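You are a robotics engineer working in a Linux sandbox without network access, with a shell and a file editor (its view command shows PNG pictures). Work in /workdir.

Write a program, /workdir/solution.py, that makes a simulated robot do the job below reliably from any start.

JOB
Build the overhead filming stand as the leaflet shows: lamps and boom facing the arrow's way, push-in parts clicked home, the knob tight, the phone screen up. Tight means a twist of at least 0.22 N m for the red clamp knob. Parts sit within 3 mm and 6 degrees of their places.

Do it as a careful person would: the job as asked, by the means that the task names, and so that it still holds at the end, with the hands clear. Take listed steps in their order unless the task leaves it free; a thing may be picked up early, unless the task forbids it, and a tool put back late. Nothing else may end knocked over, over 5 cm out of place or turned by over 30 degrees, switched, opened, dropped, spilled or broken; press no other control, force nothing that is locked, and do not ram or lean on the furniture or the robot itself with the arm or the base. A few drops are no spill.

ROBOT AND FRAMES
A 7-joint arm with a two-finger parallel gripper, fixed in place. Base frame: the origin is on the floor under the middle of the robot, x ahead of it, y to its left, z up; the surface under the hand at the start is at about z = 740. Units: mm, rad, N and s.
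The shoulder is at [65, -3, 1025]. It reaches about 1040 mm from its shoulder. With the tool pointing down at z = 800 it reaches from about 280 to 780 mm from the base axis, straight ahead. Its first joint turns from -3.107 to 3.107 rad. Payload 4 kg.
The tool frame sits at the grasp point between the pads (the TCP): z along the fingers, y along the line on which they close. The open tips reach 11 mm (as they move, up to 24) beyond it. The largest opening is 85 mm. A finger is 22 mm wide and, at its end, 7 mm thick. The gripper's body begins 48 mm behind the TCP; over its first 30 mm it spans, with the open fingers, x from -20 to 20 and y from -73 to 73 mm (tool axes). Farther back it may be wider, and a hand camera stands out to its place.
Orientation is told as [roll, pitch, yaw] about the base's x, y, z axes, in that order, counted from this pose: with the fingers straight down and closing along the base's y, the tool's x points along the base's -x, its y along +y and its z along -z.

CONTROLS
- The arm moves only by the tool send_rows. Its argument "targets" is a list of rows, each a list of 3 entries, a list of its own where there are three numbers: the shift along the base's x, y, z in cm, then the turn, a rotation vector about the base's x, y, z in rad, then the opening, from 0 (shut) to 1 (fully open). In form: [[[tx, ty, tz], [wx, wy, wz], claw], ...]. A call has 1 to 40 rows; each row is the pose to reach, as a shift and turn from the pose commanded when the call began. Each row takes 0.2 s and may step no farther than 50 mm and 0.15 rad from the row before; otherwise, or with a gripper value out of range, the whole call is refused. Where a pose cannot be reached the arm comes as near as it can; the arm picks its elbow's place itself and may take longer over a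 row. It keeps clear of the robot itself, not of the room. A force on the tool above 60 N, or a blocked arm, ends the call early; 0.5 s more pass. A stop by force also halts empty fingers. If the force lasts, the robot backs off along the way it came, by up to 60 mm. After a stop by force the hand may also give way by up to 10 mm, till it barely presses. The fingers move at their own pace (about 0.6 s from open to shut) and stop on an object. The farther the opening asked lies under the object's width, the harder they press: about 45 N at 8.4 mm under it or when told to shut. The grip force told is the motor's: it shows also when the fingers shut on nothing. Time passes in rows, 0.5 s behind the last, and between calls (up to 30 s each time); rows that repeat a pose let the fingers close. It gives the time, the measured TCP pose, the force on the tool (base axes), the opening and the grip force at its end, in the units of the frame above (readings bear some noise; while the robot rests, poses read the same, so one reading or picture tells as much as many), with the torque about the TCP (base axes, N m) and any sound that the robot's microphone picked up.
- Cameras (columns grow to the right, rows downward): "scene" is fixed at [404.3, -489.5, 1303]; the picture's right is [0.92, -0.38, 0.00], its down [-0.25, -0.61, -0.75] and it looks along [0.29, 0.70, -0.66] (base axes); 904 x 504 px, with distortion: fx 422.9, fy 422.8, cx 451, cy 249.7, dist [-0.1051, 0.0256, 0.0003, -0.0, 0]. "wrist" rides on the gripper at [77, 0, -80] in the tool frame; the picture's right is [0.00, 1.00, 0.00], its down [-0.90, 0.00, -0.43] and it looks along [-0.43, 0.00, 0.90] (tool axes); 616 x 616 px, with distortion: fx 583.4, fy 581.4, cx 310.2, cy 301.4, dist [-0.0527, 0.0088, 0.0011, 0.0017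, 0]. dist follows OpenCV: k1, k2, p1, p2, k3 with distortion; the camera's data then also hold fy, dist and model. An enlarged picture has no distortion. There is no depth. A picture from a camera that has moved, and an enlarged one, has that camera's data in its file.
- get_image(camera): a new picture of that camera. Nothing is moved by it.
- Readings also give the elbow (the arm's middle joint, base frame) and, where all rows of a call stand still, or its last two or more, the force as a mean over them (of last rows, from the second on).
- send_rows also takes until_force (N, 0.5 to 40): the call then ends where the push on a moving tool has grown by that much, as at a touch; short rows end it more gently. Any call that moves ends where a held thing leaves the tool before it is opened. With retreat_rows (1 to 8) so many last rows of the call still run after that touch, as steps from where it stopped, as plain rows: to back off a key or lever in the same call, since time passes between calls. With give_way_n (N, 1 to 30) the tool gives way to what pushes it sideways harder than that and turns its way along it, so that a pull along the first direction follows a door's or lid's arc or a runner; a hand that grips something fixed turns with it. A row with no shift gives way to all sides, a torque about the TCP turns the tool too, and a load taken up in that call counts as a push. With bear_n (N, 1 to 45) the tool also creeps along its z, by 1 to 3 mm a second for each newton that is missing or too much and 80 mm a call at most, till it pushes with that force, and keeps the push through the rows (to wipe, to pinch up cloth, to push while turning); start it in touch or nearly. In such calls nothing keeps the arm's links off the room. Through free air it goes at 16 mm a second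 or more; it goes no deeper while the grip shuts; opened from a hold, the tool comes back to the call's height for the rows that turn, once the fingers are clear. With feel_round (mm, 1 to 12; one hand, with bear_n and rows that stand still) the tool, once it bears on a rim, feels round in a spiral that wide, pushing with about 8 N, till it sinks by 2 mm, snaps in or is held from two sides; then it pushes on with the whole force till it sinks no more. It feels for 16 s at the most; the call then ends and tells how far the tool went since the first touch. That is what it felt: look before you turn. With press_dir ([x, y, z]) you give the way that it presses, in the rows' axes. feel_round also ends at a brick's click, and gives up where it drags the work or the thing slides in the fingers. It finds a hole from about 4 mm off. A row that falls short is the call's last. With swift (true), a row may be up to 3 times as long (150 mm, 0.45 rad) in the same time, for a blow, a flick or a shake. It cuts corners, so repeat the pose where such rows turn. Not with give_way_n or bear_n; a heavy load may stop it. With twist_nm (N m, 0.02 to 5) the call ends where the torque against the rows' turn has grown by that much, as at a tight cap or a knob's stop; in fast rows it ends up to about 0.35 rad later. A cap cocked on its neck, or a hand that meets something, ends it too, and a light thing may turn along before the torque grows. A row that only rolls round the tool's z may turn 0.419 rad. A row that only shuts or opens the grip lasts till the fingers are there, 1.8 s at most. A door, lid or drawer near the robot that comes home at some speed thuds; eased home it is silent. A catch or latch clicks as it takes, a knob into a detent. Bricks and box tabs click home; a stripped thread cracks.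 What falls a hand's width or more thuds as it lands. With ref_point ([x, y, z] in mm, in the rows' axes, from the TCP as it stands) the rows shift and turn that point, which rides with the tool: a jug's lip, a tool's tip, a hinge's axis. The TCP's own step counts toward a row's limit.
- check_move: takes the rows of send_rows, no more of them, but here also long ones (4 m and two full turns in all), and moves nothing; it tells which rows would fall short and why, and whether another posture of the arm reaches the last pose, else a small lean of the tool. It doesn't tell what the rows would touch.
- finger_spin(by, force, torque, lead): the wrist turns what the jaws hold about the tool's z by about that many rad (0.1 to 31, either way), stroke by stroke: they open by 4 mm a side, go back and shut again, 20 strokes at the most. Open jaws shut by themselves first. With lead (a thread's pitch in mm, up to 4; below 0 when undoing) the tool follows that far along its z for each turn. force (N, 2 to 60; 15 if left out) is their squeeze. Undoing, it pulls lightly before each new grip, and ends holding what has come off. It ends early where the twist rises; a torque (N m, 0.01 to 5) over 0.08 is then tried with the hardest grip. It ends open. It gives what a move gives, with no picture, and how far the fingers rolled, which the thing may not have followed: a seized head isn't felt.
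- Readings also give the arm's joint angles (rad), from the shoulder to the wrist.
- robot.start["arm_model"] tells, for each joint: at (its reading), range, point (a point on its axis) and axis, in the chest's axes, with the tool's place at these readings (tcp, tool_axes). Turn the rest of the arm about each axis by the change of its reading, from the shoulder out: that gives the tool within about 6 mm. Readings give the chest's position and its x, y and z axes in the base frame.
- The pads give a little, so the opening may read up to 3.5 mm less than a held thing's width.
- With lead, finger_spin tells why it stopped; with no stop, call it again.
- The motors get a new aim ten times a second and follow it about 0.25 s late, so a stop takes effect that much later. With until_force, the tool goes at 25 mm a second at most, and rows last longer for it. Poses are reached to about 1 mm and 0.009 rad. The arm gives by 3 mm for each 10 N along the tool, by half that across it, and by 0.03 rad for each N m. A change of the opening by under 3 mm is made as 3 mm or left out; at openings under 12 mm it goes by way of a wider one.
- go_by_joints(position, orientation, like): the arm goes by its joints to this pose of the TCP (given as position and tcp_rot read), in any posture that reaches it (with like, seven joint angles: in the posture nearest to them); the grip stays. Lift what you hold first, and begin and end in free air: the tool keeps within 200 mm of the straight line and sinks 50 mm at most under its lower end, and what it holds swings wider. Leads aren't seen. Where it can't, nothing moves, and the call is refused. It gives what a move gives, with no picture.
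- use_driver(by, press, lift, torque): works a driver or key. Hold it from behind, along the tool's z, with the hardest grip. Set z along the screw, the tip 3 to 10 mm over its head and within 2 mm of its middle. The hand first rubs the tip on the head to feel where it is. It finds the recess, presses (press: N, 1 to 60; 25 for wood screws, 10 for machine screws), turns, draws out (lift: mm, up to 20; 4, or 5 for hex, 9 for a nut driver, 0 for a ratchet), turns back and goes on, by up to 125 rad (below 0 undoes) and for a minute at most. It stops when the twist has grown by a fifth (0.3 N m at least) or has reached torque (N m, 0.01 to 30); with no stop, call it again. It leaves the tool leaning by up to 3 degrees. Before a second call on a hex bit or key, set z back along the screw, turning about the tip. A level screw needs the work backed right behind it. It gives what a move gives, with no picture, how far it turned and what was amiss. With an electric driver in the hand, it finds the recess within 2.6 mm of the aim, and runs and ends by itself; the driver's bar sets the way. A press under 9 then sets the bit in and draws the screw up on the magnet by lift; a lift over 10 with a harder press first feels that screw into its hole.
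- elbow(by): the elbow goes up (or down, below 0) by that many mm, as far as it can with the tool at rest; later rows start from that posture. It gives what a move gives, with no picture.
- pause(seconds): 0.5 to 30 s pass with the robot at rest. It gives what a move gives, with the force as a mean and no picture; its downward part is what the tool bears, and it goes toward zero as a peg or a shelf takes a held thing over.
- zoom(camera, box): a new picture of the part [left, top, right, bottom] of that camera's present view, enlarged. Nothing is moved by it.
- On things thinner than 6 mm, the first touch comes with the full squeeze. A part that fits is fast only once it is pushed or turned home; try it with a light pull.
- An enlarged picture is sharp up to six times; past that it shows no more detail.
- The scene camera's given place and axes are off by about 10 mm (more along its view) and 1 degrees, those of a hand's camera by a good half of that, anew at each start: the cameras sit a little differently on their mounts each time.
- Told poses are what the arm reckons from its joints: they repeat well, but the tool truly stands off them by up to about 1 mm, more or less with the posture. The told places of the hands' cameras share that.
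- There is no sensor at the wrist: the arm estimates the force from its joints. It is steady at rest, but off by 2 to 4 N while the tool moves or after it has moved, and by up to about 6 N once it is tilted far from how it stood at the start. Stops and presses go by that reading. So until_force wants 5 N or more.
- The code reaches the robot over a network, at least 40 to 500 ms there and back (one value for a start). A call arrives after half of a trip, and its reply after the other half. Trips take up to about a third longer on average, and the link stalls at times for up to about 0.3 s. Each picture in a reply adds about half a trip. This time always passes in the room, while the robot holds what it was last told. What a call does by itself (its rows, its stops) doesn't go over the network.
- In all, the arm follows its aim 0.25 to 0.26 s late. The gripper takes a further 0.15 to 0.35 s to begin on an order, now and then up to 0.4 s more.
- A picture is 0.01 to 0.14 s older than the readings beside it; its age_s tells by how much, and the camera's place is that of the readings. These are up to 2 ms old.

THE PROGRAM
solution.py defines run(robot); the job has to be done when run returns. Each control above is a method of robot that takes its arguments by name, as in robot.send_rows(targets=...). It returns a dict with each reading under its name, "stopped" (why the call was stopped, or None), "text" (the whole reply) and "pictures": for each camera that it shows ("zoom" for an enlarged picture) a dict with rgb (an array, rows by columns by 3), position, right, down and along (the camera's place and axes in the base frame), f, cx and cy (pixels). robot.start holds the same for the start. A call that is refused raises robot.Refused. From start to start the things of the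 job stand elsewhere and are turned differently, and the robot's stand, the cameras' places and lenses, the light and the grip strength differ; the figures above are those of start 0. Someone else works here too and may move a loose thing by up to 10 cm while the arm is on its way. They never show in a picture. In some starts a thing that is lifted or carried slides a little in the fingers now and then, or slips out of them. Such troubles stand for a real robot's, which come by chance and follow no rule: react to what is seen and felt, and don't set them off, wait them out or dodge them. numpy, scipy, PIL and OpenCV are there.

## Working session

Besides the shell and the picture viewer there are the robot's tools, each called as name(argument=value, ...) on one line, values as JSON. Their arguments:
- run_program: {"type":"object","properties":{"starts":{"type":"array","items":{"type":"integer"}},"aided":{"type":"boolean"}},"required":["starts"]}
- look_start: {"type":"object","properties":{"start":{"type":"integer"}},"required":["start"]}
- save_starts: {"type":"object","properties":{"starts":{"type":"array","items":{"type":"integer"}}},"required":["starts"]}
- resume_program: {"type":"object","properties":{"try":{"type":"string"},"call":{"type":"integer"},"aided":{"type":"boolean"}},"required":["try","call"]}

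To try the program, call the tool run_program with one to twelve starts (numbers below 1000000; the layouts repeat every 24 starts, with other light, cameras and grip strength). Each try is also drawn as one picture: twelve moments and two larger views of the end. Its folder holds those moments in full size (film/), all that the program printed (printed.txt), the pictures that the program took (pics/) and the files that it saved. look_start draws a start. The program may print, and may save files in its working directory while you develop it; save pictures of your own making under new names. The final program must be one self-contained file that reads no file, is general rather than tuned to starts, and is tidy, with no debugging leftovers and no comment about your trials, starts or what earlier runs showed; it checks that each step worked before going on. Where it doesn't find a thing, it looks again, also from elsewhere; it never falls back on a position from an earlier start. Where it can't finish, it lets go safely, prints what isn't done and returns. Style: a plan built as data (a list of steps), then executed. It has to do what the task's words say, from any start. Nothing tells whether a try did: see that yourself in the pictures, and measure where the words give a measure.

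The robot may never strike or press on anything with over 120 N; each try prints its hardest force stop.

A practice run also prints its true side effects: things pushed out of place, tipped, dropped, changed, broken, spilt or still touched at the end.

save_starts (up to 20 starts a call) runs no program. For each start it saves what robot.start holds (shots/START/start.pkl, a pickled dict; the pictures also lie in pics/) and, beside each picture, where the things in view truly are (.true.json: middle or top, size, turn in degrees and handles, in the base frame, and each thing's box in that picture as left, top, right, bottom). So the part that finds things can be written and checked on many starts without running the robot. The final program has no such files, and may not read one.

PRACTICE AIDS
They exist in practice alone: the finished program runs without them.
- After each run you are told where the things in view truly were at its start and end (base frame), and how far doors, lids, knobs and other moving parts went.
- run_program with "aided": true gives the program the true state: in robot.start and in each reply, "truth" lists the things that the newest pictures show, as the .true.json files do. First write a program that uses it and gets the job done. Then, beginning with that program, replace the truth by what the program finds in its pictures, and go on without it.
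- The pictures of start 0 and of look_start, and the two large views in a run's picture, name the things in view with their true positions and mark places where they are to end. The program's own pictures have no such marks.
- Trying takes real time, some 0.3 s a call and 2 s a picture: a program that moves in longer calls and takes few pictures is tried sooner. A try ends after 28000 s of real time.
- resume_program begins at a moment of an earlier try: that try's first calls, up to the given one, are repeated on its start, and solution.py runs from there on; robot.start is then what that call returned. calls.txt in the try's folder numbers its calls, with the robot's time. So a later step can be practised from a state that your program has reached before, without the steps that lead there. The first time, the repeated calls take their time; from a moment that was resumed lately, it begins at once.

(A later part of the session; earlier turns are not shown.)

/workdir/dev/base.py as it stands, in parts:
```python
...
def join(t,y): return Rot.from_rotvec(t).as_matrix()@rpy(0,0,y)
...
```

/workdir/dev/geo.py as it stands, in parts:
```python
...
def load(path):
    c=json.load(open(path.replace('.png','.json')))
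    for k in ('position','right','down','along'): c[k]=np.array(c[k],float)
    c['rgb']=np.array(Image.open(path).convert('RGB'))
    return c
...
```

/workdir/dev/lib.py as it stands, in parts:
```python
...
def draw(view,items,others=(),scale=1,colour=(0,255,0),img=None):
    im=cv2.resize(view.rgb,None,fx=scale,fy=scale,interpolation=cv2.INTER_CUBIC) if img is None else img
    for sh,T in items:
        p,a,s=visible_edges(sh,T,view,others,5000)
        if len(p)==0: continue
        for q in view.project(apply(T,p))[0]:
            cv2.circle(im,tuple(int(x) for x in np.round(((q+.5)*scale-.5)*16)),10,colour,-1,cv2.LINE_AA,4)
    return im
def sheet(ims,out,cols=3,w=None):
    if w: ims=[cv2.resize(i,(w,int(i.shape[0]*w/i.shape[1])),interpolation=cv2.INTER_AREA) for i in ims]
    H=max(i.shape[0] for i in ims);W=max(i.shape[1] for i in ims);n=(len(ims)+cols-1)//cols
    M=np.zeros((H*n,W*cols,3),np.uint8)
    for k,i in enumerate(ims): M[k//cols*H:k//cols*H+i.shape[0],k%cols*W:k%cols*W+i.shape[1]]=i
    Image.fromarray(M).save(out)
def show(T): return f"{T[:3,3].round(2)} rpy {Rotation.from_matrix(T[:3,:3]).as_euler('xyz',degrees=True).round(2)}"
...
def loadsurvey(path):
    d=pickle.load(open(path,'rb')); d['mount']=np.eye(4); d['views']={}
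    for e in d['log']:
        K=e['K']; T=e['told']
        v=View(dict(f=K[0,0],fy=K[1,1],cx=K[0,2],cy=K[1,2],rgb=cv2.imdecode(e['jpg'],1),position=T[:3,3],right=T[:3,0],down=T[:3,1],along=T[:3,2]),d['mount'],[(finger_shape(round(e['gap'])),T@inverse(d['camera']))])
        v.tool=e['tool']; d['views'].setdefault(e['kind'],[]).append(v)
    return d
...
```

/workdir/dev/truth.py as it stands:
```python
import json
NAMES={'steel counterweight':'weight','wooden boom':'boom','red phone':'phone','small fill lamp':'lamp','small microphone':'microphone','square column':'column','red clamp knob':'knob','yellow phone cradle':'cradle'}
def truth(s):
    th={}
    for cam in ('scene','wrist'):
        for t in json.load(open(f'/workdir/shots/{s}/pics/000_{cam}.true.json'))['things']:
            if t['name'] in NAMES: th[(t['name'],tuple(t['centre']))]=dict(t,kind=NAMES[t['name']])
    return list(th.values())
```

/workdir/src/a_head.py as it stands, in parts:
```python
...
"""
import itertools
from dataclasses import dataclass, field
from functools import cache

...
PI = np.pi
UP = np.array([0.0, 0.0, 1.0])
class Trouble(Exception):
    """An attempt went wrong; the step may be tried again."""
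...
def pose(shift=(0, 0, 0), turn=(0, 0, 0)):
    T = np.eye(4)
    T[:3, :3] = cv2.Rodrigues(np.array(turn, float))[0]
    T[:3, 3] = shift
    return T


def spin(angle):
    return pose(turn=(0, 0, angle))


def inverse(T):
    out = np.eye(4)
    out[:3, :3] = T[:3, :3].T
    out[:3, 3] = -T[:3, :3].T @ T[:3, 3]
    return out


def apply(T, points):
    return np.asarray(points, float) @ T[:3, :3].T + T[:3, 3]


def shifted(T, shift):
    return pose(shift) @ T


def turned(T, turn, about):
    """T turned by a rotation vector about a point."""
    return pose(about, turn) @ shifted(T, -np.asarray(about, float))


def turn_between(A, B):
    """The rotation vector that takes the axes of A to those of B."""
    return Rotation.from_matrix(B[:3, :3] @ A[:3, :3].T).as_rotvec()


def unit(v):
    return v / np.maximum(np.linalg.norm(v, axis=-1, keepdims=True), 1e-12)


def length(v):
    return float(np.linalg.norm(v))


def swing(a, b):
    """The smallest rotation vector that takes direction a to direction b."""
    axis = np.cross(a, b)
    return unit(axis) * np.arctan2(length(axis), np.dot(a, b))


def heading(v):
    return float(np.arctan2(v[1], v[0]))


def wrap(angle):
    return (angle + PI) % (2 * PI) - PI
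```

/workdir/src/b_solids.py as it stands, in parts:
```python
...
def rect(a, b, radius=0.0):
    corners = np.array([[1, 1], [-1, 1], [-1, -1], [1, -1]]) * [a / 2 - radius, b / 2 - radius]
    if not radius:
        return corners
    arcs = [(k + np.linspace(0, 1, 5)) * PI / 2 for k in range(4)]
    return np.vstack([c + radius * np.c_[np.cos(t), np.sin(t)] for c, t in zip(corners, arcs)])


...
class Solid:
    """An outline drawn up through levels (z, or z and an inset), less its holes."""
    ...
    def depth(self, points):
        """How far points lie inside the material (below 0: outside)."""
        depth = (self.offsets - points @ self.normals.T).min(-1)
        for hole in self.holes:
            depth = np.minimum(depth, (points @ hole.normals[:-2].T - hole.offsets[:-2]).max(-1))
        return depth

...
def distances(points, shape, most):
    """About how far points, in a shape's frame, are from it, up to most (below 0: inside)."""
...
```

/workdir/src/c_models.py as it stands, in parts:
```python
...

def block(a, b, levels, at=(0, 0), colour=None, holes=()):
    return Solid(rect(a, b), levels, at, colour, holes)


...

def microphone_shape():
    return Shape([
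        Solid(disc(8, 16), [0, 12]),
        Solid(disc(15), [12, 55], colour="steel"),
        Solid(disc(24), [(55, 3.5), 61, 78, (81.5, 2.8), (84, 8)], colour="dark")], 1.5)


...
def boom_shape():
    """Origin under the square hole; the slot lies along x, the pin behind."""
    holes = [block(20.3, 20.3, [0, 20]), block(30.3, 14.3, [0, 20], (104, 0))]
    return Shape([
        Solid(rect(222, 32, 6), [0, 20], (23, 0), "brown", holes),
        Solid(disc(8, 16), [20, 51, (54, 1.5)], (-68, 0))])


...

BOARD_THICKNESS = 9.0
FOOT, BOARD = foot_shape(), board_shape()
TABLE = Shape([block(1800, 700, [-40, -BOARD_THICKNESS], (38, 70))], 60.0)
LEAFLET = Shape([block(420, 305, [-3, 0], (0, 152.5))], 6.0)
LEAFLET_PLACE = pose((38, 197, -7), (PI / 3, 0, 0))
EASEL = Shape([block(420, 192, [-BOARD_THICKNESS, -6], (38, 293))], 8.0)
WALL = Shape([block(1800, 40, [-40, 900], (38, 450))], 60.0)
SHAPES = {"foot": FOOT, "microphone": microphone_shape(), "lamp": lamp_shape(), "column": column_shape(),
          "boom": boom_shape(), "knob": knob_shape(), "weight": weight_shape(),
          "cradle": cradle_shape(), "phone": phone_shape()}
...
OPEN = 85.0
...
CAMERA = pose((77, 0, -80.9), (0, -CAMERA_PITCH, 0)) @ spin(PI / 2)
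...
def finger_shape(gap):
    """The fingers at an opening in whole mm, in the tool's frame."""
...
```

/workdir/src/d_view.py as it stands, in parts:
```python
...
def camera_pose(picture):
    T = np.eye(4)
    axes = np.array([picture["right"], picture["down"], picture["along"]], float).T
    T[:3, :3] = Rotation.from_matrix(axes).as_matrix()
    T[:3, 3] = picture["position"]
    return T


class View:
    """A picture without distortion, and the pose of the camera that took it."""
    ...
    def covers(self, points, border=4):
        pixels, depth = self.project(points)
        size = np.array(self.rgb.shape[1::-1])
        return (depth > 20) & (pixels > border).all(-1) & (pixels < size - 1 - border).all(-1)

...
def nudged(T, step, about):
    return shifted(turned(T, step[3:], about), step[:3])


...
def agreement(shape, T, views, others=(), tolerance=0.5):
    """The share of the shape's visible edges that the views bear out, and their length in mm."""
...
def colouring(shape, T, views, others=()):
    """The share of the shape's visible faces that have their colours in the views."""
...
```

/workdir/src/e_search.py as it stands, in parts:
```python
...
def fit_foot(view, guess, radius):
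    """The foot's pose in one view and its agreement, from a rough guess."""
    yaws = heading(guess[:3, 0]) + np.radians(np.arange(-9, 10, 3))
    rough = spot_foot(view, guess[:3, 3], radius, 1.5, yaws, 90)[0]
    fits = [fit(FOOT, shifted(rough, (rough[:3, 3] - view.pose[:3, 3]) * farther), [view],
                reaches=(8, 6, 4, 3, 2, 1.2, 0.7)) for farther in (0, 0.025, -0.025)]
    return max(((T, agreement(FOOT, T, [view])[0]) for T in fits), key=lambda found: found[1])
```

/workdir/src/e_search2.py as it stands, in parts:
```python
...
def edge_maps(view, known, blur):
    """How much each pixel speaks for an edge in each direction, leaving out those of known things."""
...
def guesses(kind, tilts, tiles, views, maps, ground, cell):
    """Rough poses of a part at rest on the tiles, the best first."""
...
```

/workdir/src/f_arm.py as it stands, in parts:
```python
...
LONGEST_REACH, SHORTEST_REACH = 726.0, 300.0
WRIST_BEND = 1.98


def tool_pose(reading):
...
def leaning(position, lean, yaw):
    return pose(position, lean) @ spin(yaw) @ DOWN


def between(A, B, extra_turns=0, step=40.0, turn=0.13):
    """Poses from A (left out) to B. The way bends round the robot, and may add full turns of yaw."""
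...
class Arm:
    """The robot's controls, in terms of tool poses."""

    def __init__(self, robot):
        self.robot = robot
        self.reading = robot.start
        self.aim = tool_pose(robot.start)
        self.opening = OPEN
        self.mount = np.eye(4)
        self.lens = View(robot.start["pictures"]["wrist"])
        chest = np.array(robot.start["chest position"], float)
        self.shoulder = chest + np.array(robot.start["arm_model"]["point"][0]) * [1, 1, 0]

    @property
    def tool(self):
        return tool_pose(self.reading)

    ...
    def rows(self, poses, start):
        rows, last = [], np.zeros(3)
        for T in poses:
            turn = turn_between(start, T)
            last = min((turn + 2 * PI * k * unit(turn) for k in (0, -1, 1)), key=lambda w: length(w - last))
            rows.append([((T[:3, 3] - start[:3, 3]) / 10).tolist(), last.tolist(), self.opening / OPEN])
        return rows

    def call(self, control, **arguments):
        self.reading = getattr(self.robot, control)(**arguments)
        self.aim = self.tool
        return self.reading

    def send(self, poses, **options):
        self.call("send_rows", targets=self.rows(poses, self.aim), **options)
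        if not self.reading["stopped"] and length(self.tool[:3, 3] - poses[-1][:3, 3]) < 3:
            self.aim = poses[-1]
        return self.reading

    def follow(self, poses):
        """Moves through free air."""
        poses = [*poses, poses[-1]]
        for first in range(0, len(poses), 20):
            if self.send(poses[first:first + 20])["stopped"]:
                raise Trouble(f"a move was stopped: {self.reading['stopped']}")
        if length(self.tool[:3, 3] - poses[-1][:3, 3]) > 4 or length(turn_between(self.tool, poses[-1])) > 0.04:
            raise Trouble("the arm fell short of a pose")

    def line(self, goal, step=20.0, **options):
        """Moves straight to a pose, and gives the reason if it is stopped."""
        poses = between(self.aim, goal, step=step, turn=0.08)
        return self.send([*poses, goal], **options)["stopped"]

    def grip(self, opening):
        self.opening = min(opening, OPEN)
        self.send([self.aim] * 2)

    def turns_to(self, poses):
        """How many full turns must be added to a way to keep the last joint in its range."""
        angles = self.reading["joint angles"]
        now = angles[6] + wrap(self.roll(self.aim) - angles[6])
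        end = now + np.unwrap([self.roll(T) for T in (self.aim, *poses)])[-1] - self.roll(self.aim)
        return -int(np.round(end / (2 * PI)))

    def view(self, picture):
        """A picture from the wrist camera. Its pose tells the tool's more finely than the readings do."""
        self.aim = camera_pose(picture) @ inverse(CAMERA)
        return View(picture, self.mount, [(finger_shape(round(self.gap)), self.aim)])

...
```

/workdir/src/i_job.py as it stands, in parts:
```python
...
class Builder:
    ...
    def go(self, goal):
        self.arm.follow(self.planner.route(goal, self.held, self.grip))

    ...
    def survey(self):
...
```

View /workdir/dev/a.png

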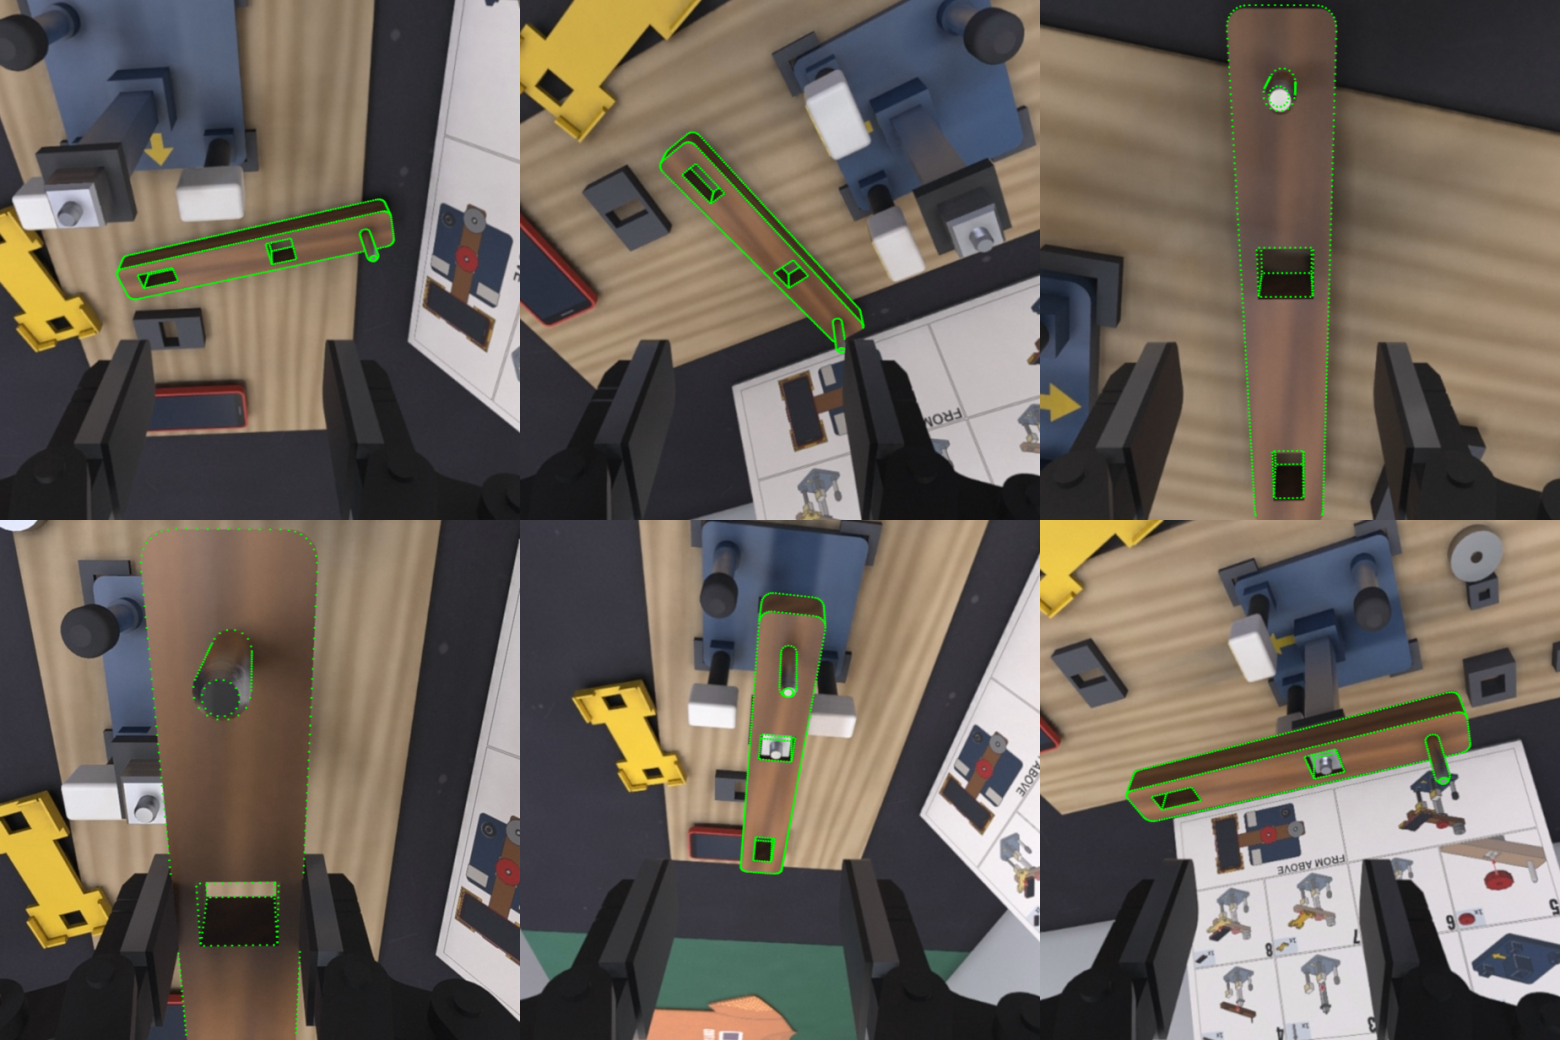

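```bash
cd /workdir; mkdir -p old; cp -r src old/src_ctx2
python3 - <<'EOF'
import re
def sub(path, old, new, count=1):
    s=open(path).read(); assert old in s, (path, old); open(path,'w').write(s.replace(old,new,count))
sub('src/c_models.py','Solid(rect(222, 32, 6), [0, 20], (23, 0), "brown", holes)','Solid(rect(223, 32, 6), [0, 20], (23.5, 0), "brown", holes)')
sub('src/c_models.py','(54, 1.5)], (-68, 0))','(54, 1.5)], (PIN, 0))')
sub('src/c_models.py','''def block(a, b''','''BOARD_THICKNESS, PIN, SLOT = 9.0, -66.3, 104.0


def block(a, b''')
sub('src/c_models.py','BOARD_THICKNESS = 9.0\n','')
sub('src/c_models.py','[0, 20], (104, 0))]','[0, 20], (SLOT, 0))]')
sub('src/a_head.py','import itertools\nfrom dataclasses import dataclass, field\n','import copy\nimport itertools\nimport re\nfrom dataclasses import dataclass\n')
sub('src/a_head.py','''def unit(v):''','''def halfway(A, B):
    return turned(shifted(A, (B - A)[:3, 3] / 2), turn_between(A, B) / 2, (A + B)[:3, 3] / 2)


def unit(v):''')
s=open('src/f_arm.py').read()
a=s.index('    def call(self, control'); b=s.index('    def turns_to(self')
s=s[:a]+'''    def send(self, poses, **options):
        """Sends rows and keeps track of the commanded pose; gives the reason if they were stopped."""
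        reading = self.reading = self.robot.send_rows(targets=self.rows(poses, self.aim), **options)
        heard = " ".join(re.findall(r"heard:.*", reading["text"]))
        self.clicks += heard.count("snap") - heard.count("pop")
        self.aim = self.tool if reading["stopped"] or "out of reach" in reading["text"] else poses[-1]
        if self.load and self.gap < self.hold.width - 6:
            raise Trouble(f"the {self.load.kind} left the fingers")
        return reading["stopped"]

    def follow(self, poses):
        """Moves through free air."""
        poses = [*poses, poses[-1]]
        for first in range(0, len(poses), 20):
            if self.send(poses[first:first + 20]):
                raise Trouble(f"a move was stopped: {self.reading['stopped']}")
        if length(self.tool[:3, 3] - poses[-1][:3, 3]) > 4 or length(turn_between(self.tool, poses[-1])) > 0.04:
            raise Trouble("the arm fell short of a pose")

    def line(self, goal, step=20.0, **options):
        """Moves straight to a pose; gives the reason if it is stopped."""
        return self.send([*between(self.aim, goal, step=step, turn=0.08), goal], **options)

    def open_to(self, opening):
        self.opening = min(opening, OPEN)
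        self.send([self.aim] * 3)

    def bear(self, force, rows, **options):
        """Pushes straight down with a force, then eases off where the tool has got to."""
        if not self.send([self.aim] * rows, bear_n=force, press_dir=[0, 0, -1], **options):
            self.aim = shifted(self.tool, -GIVE * force * UP)
            self.send([self.tool] * 2)

'''+s[b:]
s=s.replace('''        self.opening = OPEN
        self.mount''','''        self.opening = OPEN
        self.load = self.hold = self.grip = None
        self.clicks = 0
        self.mount''')
s=s.replace('''    """The robot's controls, in terms of tool poses."""''','''    """The robot's controls, in terms of tool poses.

    aim is the commanded pose, load the held part, grip the tool's pose in that part's frame,
    and clicks the number of push fits heard to go home less those heard to let go.
    """''')
s=s.replace('''        self.aim = camera_pose(picture) @ inverse(CAMERA)
        return View(picture, self.mount, [(finger_shape(round(self.gap)), self.aim)])''','''        tool = camera_pose(picture) @ inverse(CAMERA)
        self.aim = halfway(self.aim, tool)
        return View(picture, self.mount, [(finger_shape(round(self.gap)), tool)])''')
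s=s.replace('WRIST_BEND = 1.98\n','WRIST_BEND = 1.98\nGIVE = 0.3  # mm for each N along the tool\n')
open('src/f_arm.py','w').write(s.rstrip()+'\n\n\n')
EOF
cat > src/g_bench.py <<'EOF'
# ---------------------------------------------------------------- what is on the bench

KIT = ("cradle", "boom", "phone", "knob", "weight", "weight", "lamp", "lamp", "column", "microphone")
RESTS = ([0], [PI / 2, PI], np.radians([12, 24, 36, 48, 60, 72, 81, 99]))
LEAST_MERIT = 0.42
COARSE, FINE = (5, 3, 2, 1.2, 0.8), (2, 1.2, 0.7, 0.4, 0.25)


@dataclass(eq=False)
class Part:
    kind: str
    pose: np.ndarray = None
    fitted: bool = False

    @property
    def shape(self):
        return SHAPES[self.kind]

    @property
    def middle(self):
        return apply(self.pose, self.shape.middle)


def merit(shape, T, views, others, least_length):
    """How well the views bear out a pose: above LEAST_MERIT the thing is there."""
    share, seen = agreement(shape, T, views, others)
    return share * min(1.0, seen / least_length) * min(1.0, colouring(shape, T, views, others) / 0.7)


def level(T):
    """The rotation vector that stands the nearest of a pose's axes upright."""
    axis = T[:3, np.abs(T[2, :3]).argmax()]
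    return swing(axis * np.sign(axis[2]), UP)


def plain(kind, T):
    """Of the poses in which a round part looks the same, the one that has its y level and a weight's z up."""
    if kind not in ("microphone", "weight"):
        return T
    if kind == "weight" and T[2, 2] < 0:
        T = turned(T, PI * T[:3, 0], apply(T, SHAPES[kind].middle))
    return T @ spin(heading(T[2, :2]))


class Bench:
    """The foot, the leaflet and the parts, as last seen."""

    def __init__(self, foot):
        self.board = foot
        self.leaflet = foot @ LEAFLET_PLACE
        self.foot = Part("foot", foot, True)
        self.parts = [self.foot, *(Part(kind) for kind in KIT)]

    def loose(self, kind=None):
        """The parts that are still to be fitted and whose places are known."""
        return [part for part in self.parts if part.pose is not None and not part.fitted and kind in (None, part.kind)]

    def missing(self):
        return [part for part in self.parts if part.pose is None]

    def others(self, *but):
        return [(part.shape, part.pose) for part in self.parts if part.pose is not None and part not in but]

    def things(self, *but):
        return [(BOARD, self.board), (LEAFLET, self.leaflet), *self.others(*but)]

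    def obstacles(self, *but):
        easel = self.leaflet @ inverse(LEAFLET_PLACE)
        return [*self.things(*but), (TABLE, self.board), (WALL, self.board), (EASEL, easel)]

    def delicate(self, *but):
        """The things that a touch could knock over or push away."""
        return [(LEAFLET, self.leaflet), *((part.shape, part.pose) for part in self.loose() if part not in but)]

    def over(self, points, shape, margin=0):
        local = apply(inverse(self.board), points)[:, :2]
        return ((local > shape.low[:2] - margin) & (local < shape.high[:2] + margin)).all(1)

    def ground(self, points):
        return self.board[2, 3] - BOARD_THICKNESS * ~self.over(points, BOARD) + 12 * self.over(points, FOOT)

    def grounded(self, shape, T):
        """A pose raised or lowered until the shape touches the ground."""
        corners = apply(T, shape.corners)
        return shifted(T, (self.ground(corners) - corners[:, 2]).max() * UP)

    def fit_leaflet(self, views):
        self.leaflet = fit(LEAFLET, self.leaflet, views, self.others(), (25, 18, 12, 8, 5, 3, 2, 1),
                           (np.eye(3), (30, 30, 0.1, 0.0005, 0.0005, 0.1)))

    def refit(self, part, guess, views, reaches, slack=None):
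        """A part's pose near a guess, and its merit."""
        shape, others = part.shape, self.things(part)
        views = [view for view in views if view.covers(apply(guess, shape.corners)).any()]
        T = fit(shape, guess, views, others, reaches, slack)
        return T, merit(shape, T, views, others, 3 * shape.radius * min(2, len(views) or 1))

    def at_rest(self, part, guess, views, reaches=COARSE, slack=None):
        """Like refit, for a part that lies somewhere. A lamp's front is told by its colour."""
        T, worth = self.refit(part, guess, views, reaches, slack)
        if part.kind == "lamp":
            T, worth = max((T, worth), self.refit(part, T @ spin(PI), views, reaches[-1:], slack), key=second)
        return plain(part.kind, T), worth * self.possible(part, T, 7)

    def settle(self, part, guess, views):
        """Like at_rest, but also tries the poses round about, as parallel edges can catch a fit."""
        shape = part.shape
        best = self.at_rest(part, guess, views)
        hops = np.diag([3, 3, 7, 0.2, 0.2, 0.2]) * np.r_[np.ones(3), np.full(3, min(1, 30 / shape.radius))]
        for hop in (*hops, *-hops):
            T = nudged(best[0], hop, apply(best[0], shape.middle))
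            best = max(best, self.at_rest(part, T, views, (3, 1.5, 0.8)), key=second)
        T = self.grounded(shape, turned(best[0], level(best[0]), apply(best[0], shape.middle)))
        flat = self.at_rest(part, T, views, COARSE, (np.eye(3), (30, 30, 0.1, 0.001, 0.001, 0.7)))
        return flat if flat[1] > 0.95 * best[1] else best

    def review(self, views):
        """Forgets the places of loose parts that the views should show well and do not."""
        for part in self.loose():
            others = self.things(part)
            if agreement(part.shape, part.pose, views, others)[1] > 6 * part.shape.radius:
                if self.at_rest(part, part.pose, views, (3, 1.5, 0.8))[1] < 0.6 * LEAST_MERIT:
                    part.pose = None

    def search(self, views, rests=RESTS):
        """Looks in the views for the parts whose places are not known: upright first, then lying, then leaning."""
        ticks = np.arange(-1100, 1100, TILE)
        tiles = np.array([(x, y, self.board[2, 3]) for x in ticks for y in ticks])
        tiles = tiles[(sum(view.covers(tiles, -60) for view in views) >= 2) & self.over(tiles, TABLE, TILE / 2)]
        for tilts in rests:
            maps, cell = [], 4 if len(tilts) < 3 else 6
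            for part in self.missing():
                maps = maps or [edge_maps(view, self.things(), cell + 1) for view in views]
                rough = guesses(part.kind, tilts, tiles, views, maps, self.ground, cell)
                part.pose = self.best_fit(part, rough, views, 6 + 2 * len(tilts))

    def best_fit(self, part, rough, views, tries):
        """The best of the first few distinct guesses once they are fitted, if it is good enough."""
        shape, fits = part.shape, []
        ends = np.array([[0, 0, 0], [0, 0, shape.high[2]], [shape.high[0] * (part.kind == "boom"), 0, 0]])
        marks = np.array([apply(T, ends).ravel() for T in rough])
        left = np.ones(len(rough), bool)
        for _ in range(20 * tries):
            if len(fits) == tries or not left.any():
                break
            first = left.argmax()
            possible = self.possible(part, rough[first], 11)
            left &= np.abs(marks - marks[first]).max(1) > (12 if possible else 5)
            if possible:
                fits.append(self.at_rest(part, rough[first], views))
        T, worth = max(fits, key=second, default=(None, 0))
        if worth < 0.7 * LEAST_MERIT:
            return None
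        T, worth = self.settle(part, T, views)
        return T if worth > LEAST_MERIT else None

    def possible(self, part, T, slack):
        """Whether a part could rest at a pose: borne under its middle, and not inside another thing."""
        points, middle = apply(T, part.shape.skin), apply(T, part.shape.middle)
        if any(length(middle - apply(U, shape.middle)) < 12 for shape, U in self.others(part)):
            return False
        far = np.min([distances(apply(inverse(U), points), shape, slack) for shape, U in self.obstacles(part)], 0)
        touching = np.float32(points[far < slack, :2])
        return (len(touching) > 2 and far.min() > -slack
                and cv2.pointPolygonTest(cv2.convexHull(touching), tuple(middle[:2]), True) > -12)


EOF
python3 - <<'EOF'
def sub(path, old, new, count=1):
    s=open(path).read(); assert old in s, (path, old); open(path,'w').write(s.replace(old,new,count))
sub('/workdir/src/a_head.py','''def wrap(angle):''','''def second(pair):
    return pair[1]


def wrap(angle):''')
sub('/workdir/src/e_search.py','key=lambda found: found[1])','key=second)')
EOF
cat > dev/t11.py <<'EOF'
exec(open('/workdir/dev/lib.py').read()); exec(open('/workdir/dev/truth.py').read())
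import time
C=pickle.load(open('dev/calib.pkl','rb'))
for s in map(int,sys.argv[1:]):
    d=loadsurvey(f'runs/008_start{s}/survey.pkl'); F,m,L=C[s]; d['mount'][:]=m
    V=d['views']['survey']; b=Bench(F); b.leaflet=L
    t=time.time(); b.search(V,RESTS[:1]); log=[round(time.time()-t,1)]
    if any(p.pose is None for p in b.parts):
        V=V+d['views']['wide']
        for r in RESTS: t=time.time(); b.search(V,[r]); log.append((round(time.time()-t,1),sum(p.pose is None for p in b.parts)))
    print('start',s,log)
    for p in b.parts[1:]:
        if p.pose is None: print('   ',p.kind,'MISSING'); continue
        T,me=b.refit(p,p.pose,V,(1.2,.8))
        tr=min((x for x in truth(s) if x['kind']==p.kind),key=lambda x:length(p.middle-x['centre']))
        e=p.middle-tr['centre']; dy=(np.degrees(heading(p.pose[:3,0]))-tr['yaw']+180)%360-180; tl=np.degrees(np.arccos(min(1,p.pose[2,2])))
        if FOLDS[p.kind]==0: dy=0
        elif FOLDS[p.kind]>1: n=360/FOLDS[p.kind]; dy=(dy+n/2)%n-n/2
        if length(e)>2 or abs(dy)>3 or abs(tl-tr['tilt'])>2.5 or me<.5: print('    %-10s merit %.2f err %s dyaw %.1f tilt %.1f (%d)'%(p.kind,me,e.round(1),dy,tl,tr['tilt']))
    pickle.dump([(p.kind,p.pose) for p in b.parts],open(f'dev/bench{s}.pkl','wb'))
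EOF
mv src/i_job.py old/i_job_draft.py
(OMP_NUM_THREADS=1 timeout 570 python3 -u dev/t11.py 0 1 2 3 4 5 > /tmp/o1.txt 2>&1 &  OMP_NUM_THREADS=1 timeout 570 python3 -u dev/t11.py 6 7 8 9 10 11 > /tmp/o2.txt 2>&1; wait); cat /tmp/o1.txt /tmp/o2.txt
```

```text
start 0 [36.8, (4.8, 1), (27.1, 0), (0.0, 0)]
    weight     merit 0.66 err [-0.4 -1.   5.7] dyaw 0.0 tilt 6.5 (0)
    lamp       merit 0.60 err [ 1.7 -0.7  1.8] dyaw 0.6 tilt 3.5 (0)
    lamp       merit 0.68 err [ 202.3 -132.9  -33.4] dyaw 5.5 tilt 90.0 (0)
start 1 [38.3]
start 2 [31.7, (3.2, 1), (11.3, 1), (87.7, 1)]
    cradle     merit 0.68 err [-1.4 -1.3  0.9] dyaw 0.3 tilt 3.5 (3)
    column MISSING
start 3 [37.6]
start 4 [34.7]
    knob       merit 0.65 err [ 0.3  0.4 -0.2] dyaw 0.0 tilt 2.8 (0)
    weight     merit 0.82 err [ 0.9  0.1 -0.2] dyaw 0.0 tilt 3.4 (0)
    weight     merit 0.69 err [ 0.7 -0.   0.4] dyaw 0.0 tilt 6.8 (0)
    lamp       merit 0.56 err [-0.5  0.9  2. ] dyaw -0.3 tilt 1.2 (0)
start 5 [37.2]
    cradle     merit 0.66 err [-1.8 -1.9  0.6] dyaw -0.3 tilt 4.7 (4)
    boom       merit 0.79 err [-1.4 -2.5 -0.2] dyaw -0.4 tilt 0.1 (0)
    phone      merit 0.69 err [-2.2 -1.6 -0.5] dyaw -0.1 tilt 0.5 (0)
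    lamp       merit 0.67 err [ 0.2 -2.4 -1.2] dyaw -0.3 tilt 0.6 (0)
    lamp       merit 0.55 err [-0.3 -1.9 -0.8] dyaw -179.0 tilt 1.6 (0)
    column     merit 0.65 err [-1.6 -2.  -0.4] dyaw 0.1 tilt 0.0 (0)
    microphone merit 0.59 err [-2.2 -1.9 -0.2] dyaw 0.0 tilt 0.0 (0)
start 6 [39.1]
    weight     merit 0.79 err [ 1.1 -0.9  1.6] dyaw 0.0 tilt 21.3 (22)
    lamp       merit 0.70 err [ 0.8 -1.   1.9] dyaw 0.2 tilt 1.2 (0)
start 7 [39.1]
    knob       merit 0.62 err [0.9 1.  1.6] dyaw 0.0 tilt 5.3 (0)
    lamp       merit 0.65 err [-0.1  1.2  1.9] dyaw 0.2 tilt 1.3 (0)
    lamp       merit 0.61 err [-0.4  1.3  1.6] dyaw -0.4 tilt 1.3 (0)
start 8 [35.9]
    boom       merit 0.79 err [0.4 1.8 1. ] dyaw 0.1 tilt 0.1 (0)
    phone      merit 0.60 err [ 0.2 -0.1 -6.1] dyaw 0.1 tilt 18.0 (0)
    lamp       merit 0.57 err [0.6 1.6 1.1] dyaw 0.2 tilt 1.6 (0)
start 9 [31.9, (10.1, 2), (63.2, 0), (0.0, 0)]
    lamp       merit 0.69 err [-0.8 -0.5  0.1] dyaw -13.3 tilt 86.2 (87)
    lamp       merit 0.57 err [-0.6 -0.7  0.7] dyaw -3.9 tilt 85.0 (87)
    microphone merit 0.60 err [-1.9 -0.1  1.1] dyaw 0.0 tilt 0.0 (0)
start 10 [39.1]
    weight     merit 0.63 err [-0.2  0.1  0.4] dyaw 0.0 tilt 11.0 (15)
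start 11 [37.6]
    cradle     merit 0.63 err [ 0.7 -1.1  2. ] dyaw 0.2 tilt 2.2 (2)
    phone      merit 0.69 err [ 0.3 -0.6  2. ] dyaw -0.1 tilt 0.7 (0)
    lamp       merit 0.64 err [ 0.5 -0.9  1. ] dyaw -179.5 tilt 0.0 (0)
    lamp       merit 0.60 err [ 0.2 -1.1  1.1] dyaw 179.4 tilt 0.0 (0)
```

```bash
cd /workdir; cat dev/t10.py | head -40; OMP_NUM_THREADS=1 python3 - <<'EOF'
exec(open('/workdir/dev/lib.py').read())
C=pickle.load(open('dev/calib.pkl','rb'))
for s,(F,m,L) in C.items(): print(s,show(F),'| mount',show(m))
EOF
```

```text
exec(open('/workdir/dev/lib.py').read()); exec(open('/workdir/dev/truth.py').read())
import time
C=pickle.load(open('dev/calib.pkl','rb'))
def apart(kind,A,B):
    sh=SHAPES[kind]; 
    return length(apply(A,sh.middle)-apply(B,sh.middle))>12
def tones(shape,T,views,others):
    out={}
    for v in views:
        eye=apply(inverse(T),v.pose[:3,3])
        ok=((unit(eye-shape.skin)*shape.skin_normals).sum(1)>0.3)&(shape.skin_colours!='')
        P=shape.skin[ok]+.1*shape.skin_normals[ok]; c=shape.skin_colours[ok]
        seen=~shape.hides(eye,P)&v.shows(apply(T,P),others)
        if not seen.any(): continue
        t=lookup(v.tone(.8),v.project(apply(T,P[seen]))[0][None])[0]
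        for k in set(c[seen]): out.setdefault(k,[]).append(t[c[seen]==k])
    return {k:np.vstack(x) for k,x in out.items()}
stats={}
for s in map(int,sys.argv[1:]):
    d=loadsurvey(f'runs/008_start{s}/survey.pkl'); F,m,L=C[s]; d['mount'][:]=m
    V=d['views']['survey']
    known=[(FOOT,F),(BOARD,F),(LEAFLET,L)]
    t=time.time()
    maps={b:[edge_maps(v,known,b) for v in V] for b in (5,9)}
    print('start',s)
    def ground(P):
        q=apply(inverse(F),P); return F[2,3]-9*~((abs(q[:,0]-38)<350)&(abs(q[:,1]-20)<130))
    tiles=[apply(F,(x,y,0)) for x in np.arange(-400,420,TILE*.99) for y in np.arange(-260,260,TILE*.99)]
    for kind in SHAPES:
        t=time.time(); big=kind in('boom','cradle','phone'); sh=SHAPES[kind]
        G=guesses(kind,[0],tiles,V,maps[9 if big else 5],ground,8 if big else 4)
        top=[]
        for sc,T in G:
            if all(apart(kind,T,U) for _,U in top): top.append((sc,T))
            if len(top)>=4: break
        tr=[x for x in truth(s) if x['kind']==kind]
        out=[]
        for sc,T in top:
            W=[v for v in V if v.covers(apply(T,sh.corners)).any()]
            T=fit(sh,T,W,known[2:],reaches=(8,5,3,2,1.2,.8)[not big:])
0 [575.    92.69 750.42] rpy [  0.02   0.06 -90.  ] | mount [ 5.18 -2.61  0.85] rpy [-0.1   0.49 -0.35]
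1 [625.44  42.4  749.41] rpy [  0.01   0.03 -90.03] | mount [0.35 2.87 0.01] rpy [0.1  0.11 0.  ]
2 [574.32  42.37 749.29] rpy [ -0.1   -0.01 -90.11] | mount [-3.85  1.58  8.29] rpy [-0.05 -0.22  0.08]
3 [625.49  43.12 750.49] rpy [ -0.13  -0.07 -90.02] | mount [  3.84  -3.03 -12.72] rpy [-0.05 -0.55  0.69]
4 [575.47  -6.96 749.79] rpy [  0.04  -0.04 -89.96] | mount [ 6.46 -3.71 -7.67] rpy [0.3  0.07 0.02]
5 [623.85  41.19 748.77] rpy [ -0.07   0.1  -90.14] | mount [-3.8   0.51  5.27] rpy [-0.03  0.2   0.17]
6 [  93.88 -525.9   750.04] rpy [  -0.04    0.07 -179.99] | mount [-0.36 -7.05 -4.81] rpy [-0.17 -0.06 -0.26]
7 [575.62  43.82 749.76] rpy [ -0.05  -0.03 -89.92] | mount [-3.49 -0.32 -5.71] rpy [ 0.27  0.49 -0.3 ]
8 [575.4  -55.22 750.05] rpy [ -0.1    0.07 -89.96] | mount [-1.77  0.63 -3.86] rpy [-0.05 -0.65  0.5 ]
9 [573.76  43.16 750.06] rpy [ -0.19   0.1  -89.99] | mount [-2.04  3.9   0.52] rpy [ 0.21  0.27 -0.52]
10 [575.58 -56.71 749.69] rpy [ -0.08  -0.09 -90.05] | mount [-1.47  1.88 -5.28] rpy [ 0.51  0.11 -0.31]
11 [575.36  42.08 750.09] rpy [ -0.1    0.02 -89.99] | mount [-2.89 -3.17  9.08] rpy [-0.15  0.01  0.26]
```

```bash
cd /workdir; cat > dev/ed.py <<'EOF'
def sub(path, old, new, count=1):
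    path='/workdir/src/'+path if '/' not in path else path
    s=open(path).read(); assert old in s, (path, old); open(path,'w').write(s.replace(old,new,count))
EOF
python3 - <<'EOF'
exec(open('dev/ed.py').read())
sub('g_bench.py','''        return self.board[2, 3] - BOARD_THICKNESS * ~self.over(points, BOARD) + 12 * self.over(points, FOOT)
''','''        """The height of the table, the board, a holder or the foot's plate under points."""
        local = apply(inverse(self.board), points)
        height = np.full(len(local), -BOARD_THICKNESS)
        for solid in (*BOARD.solids, FOOT.solids[0]):
            local[:, 2] = solid.high[2] - 0.1
            height = np.where(solid.depth(local) > 0, np.maximum(height, solid.high[2]), height)
        return self.board[2, 3] + height
''')
sub('g_bench.py','''        corners = apply(T, shape.corners)
        return shifted(T, (self.ground(corners) - corners[:, 2]).max() * UP)''','''        skin = apply(T, shape.skin)
        return shifted(T, np.quantile(self.ground(skin) - skin[:, 2], 0.99) * UP)''')
sub('g_bench.py','''        T = self.grounded(shape, turned(best[0], level(best[0]), apply(best[0], shape.middle)))
        flat = self.at_rest(part, T, views, COARSE, (np.eye(3), (30, 30, 0.1, 0.001, 0.001, 0.7)))
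        return flat if flat[1] > 0.95 * best[1] else best''','''        T = turned(best[0], level(best[0]), apply(best[0], shape.middle))
        flat = max((self.at_rest(part, U, views, COARSE, (np.eye(3), (30, 30, 1, 0.001, 0.001, 0.7)))
                    for U in (T, self.grounded(shape, T))), key=second)
        return flat if flat[1] > 0.95 * best[1] else best''')
EOF
cat > dev/t15.py <<'EOF'
exec(open('/workdir/dev/lib.py').read()); exec(open('/workdir/dev/truth.py').read())
import time
C=pickle.load(open('dev/calib.pkl','rb'))
s=2
d=loadsurvey(f'runs/008_start{s}/survey.pkl'); F,m,L=C[s]; d['mount'][:]=m
V=d['views']['survey']+d['views']['wide']; b=Bench(F); b.leaflet=L
for p,(k,T) in zip(b.parts,pickle.load(open(f'dev/bench{s}.pkl','rb'))): p.pose=T
part=b.missing()[0]; print(part.kind,[t for t in truth(s) if t['kind']=='column'])
ar=b.at_rest
def ar2(part,g,views,*a):
    T,w=ar(part,g,views,*a); print('   guess',apply(g,part.shape.middle),round(np.degrees(np.arccos(g[2,2]))),'->',apply(T,part.shape.middle),round(np.degrees(np.arccos(T[2,2]))),round(w,2),round(b.refit(part,T,views,(0.8,))[1],2),b.possible(part,T,7)); return T,w
b.at_rest=ar2
b.search(V,RESTS[2:])
print(part.pose)
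EOF
(OMP_NUM_THREADS=1 timeout 570 python3 -u dev/t15.py > /tmp/o1.txt 2>&1 &  OMP_NUM_THREADS=1 timeout 570 python3 -u dev/t11.py 0 4 7 8 10 > /tmp/o2.txt 2>&1; wait); cat /tmp/o1.txt /tmp/o2.txt
```

```text
column [{'name': 'square column', 'centre': [779.0, 55.0, 815.0], 'size': [34.0, 34.0, 168.0], 'yaw': -125.0, 'tilt': 36, 'foot_top_z': [733.0, 896.0], 'box': [98, 486, 148, 622], 'kind': 'column'}]
   guess [781.    -53.    767.066] 81 -> [777.707 -52.837 770.943] 86 0.2 0.21 True
   guess [829.    -71.    779.212] 72 -> [818.53  -64.723 788.931] 73 0.19 0.19 True
   guess [775.    -47.    772.703] 99 -> [779.353 -48.352 767.378] 96 0.1 0.1 True
   guess [781.    -59.    767.066] 81 -> [781.033 -58.232 769.4  ] 79 0.05 0.05 True
   guess [949.    283.    767.066] 81 -> [996.117 280.085 724.432] 89 0.0 0.37 False
   guess [ 775.    -101.     779.212] 72 -> [ 782.491 -102.434  764.375] 71 0.0 0.27 False
   guess [955.    241.    767.066] 81 -> [1003.033  244.259  718.095] 102 0.0 0.35 False
   guess [949.    265.    767.066] 81 -> [996.845 259.909 723.787] 89 0.0 0.38 False
   guess [ 781.    -101.     767.066] 81 -> [ 784.747 -103.422  759.764] 80 0.0 0.38 False
   guess [ 781.    -113.     767.066] 81 -> [ 786.34  -110.355  762.361] 82 0.25 0.25 True
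   guess [775.    -59.    779.212] 72 -> [774.377 -56.227 777.114] 69 0.01 0.01 True
   guess [775.    -83.    772.703] 99 -> [783.284 -86.317 759.599] 85 0.13 0.14 True
   guess [ 889.   -149.    803.23] 48 -> [ 869.687 -141.543  781.127] 25 0.0 0.06 False
   guess [781.    -29.    767.066] 81 -> [777.921 -27.263 768.014] 76 0.0 0.01 True
   guess [835.     91.    775.438] 72 -> [838.285  88.961 775.621] 76 0.14 0.14 True
   guess [835.    151.    779.212] 72 -> [831.708 151.482 776.477] 66 0.0 0.14 False
   guess [781.    -89.    765.716] 81 -> [789.068 -91.895 752.95 ] 77 0.0 0.11 False
   guess [ 865.    -113.     767.066] 81 -> [ 865.    -113.     767.066] 81 0.0 0.0 False
   guess [775.    -41.    772.703] 99 -> [777.648 -38.814 771.528] 96 0.0 0.0 True
   guess [841.     91.    792.682] 60 -> [828.862  84.954 791.632] 60 0.12 0.12 True
   guess [781.    -83.    765.716] 81 -> [780.765 -88.81  765.204] 90 0.21 0.21 True
   guess [841.    -89.    793.866] 60 -> [844.566 -92.467 791.671] 63 0.09 0.09 True
None
start 0 [39.5, (5.8, 1), (29.6, 0), (0.0, 0)]
    boom       merit 0.81 err [-0.3 -0.9  2.3] dyaw 0.3 tilt 0.1 (0)
    weight     merit 0.66 err [-0.4 -1.   5.7] dyaw 0.0 tilt 6.5 (0)
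    lamp       merit 0.60 err [ 1.7 -0.7  1.8] dyaw 0.6 tilt 3.5 (0)
    lamp       merit 0.68 err [ 202.  -132.8  -33. ] dyaw 6.9 tilt 90.0 (0)
    column     merit 0.55 err [-0.8 -0.3  2.1] dyaw 0.4 tilt 0.0 (0)
start 4 [40.1]
start 7 [39.3]
    knob       merit 0.62 err [0.9 1.  1.6] dyaw 0.0 tilt 5.3 (0)
    lamp       merit 0.65 err [-0.1  1.2  1.9] dyaw 0.2 tilt 1.3 (0)
    lamp       merit 0.61 err [-0.4  1.3  1.6] dyaw -0.4 tilt 1.3 (0)
start 8 [35.5]
    lamp       merit 0.57 err [0.6 1.6 1.1] dyaw 0.2 tilt 1.6 (0)
start 10 [40.2]
    weight     merit 0.63 err [-0.2  0.1  0.4] dyaw 0.0 tilt 11.0 (15)
```

```bash
cd /workdir; cat > dev/t15.py <<'EOF'
exec(open('/workdir/dev/lib.py').read()); exec(open('/workdir/dev/truth.py').read())
import time
C=pickle.load(open('dev/calib.pkl','rb'))
s=2
d=loadsurvey(f'runs/008_start{s}/survey.pkl'); F,m,L=C[s]; d['mount'][:]=m
V=d['views']['survey']+d['views']['wide']; b=Bench(F); b.leaflet=L
for p,(k,T) in zip(b.parts,pickle.load(open(f'dev/bench{s}.pkl','rb'))): p.pose=T
part=b.missing()[0]
def bf(part,rough,views,tries):
    pickle.dump(rough,open('/tmp/rough.pkl','wb'))
    n=0; print(len(rough))
    for i,T in enumerate(rough):
        if length(apply(T,part.shape.middle)-[779,55,815])<14:
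            U,w=b.at_rest(part,T,views)
            print(i,apply(T,part.shape.middle),T[:3,2],b.possible(part,T,11),'->',apply(U,part.shape.middle),round(w,2),round(b.refit(part,U,views,(0.8,))[1],2)); n+=1
            if n>7: break
    W=[v for v in views if v.covers(np.array([779,55,815.]))]
    sheet([draw(v,[(part.shape,U)]) for v in W],'dev/a.png',4,400)
b.best_fit=bf
b.search(V,RESTS[2:])
EOF
OMP_NUM_THREADS=1 timeout 570 python3 -u dev/t15.py
```

```text
70200
248 [769.    55.   822.03] [0.407 0.    0.914] False -> [774.806  54.17  816.878] 0.0 0.57
285 [775.     55.    815.612] [0.588 0.    0.809] True -> [780.558  53.278 810.769] 0.57 0.57
383 [781.     55.    815.612] [0.588 0.    0.809] True -> [779.016  53.653 814.477] 0.67 0.67
484 [769.     55.    815.612] [0.588 0.    0.809] False -> [774.339  53.574 806.613] 0.1 0.1
518 [775.     55.    815.612] [0.588 0.    0.809] True -> [780.548  53.279 810.782] 0.57 0.57
739 [787.     55.    806.179] [0.743 0.    0.669] True -> [780.566  53.276 810.764] 0.57 0.57
1307 [781.     55.    815.612] [0.588 0.    0.809] True -> [779.015  53.653 814.479] 0.67 0.67
1510 [769.     61.    814.863] [0.579 0.102 0.809] False -> [766.397  61.629 815.897] 0.0 0.06
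```

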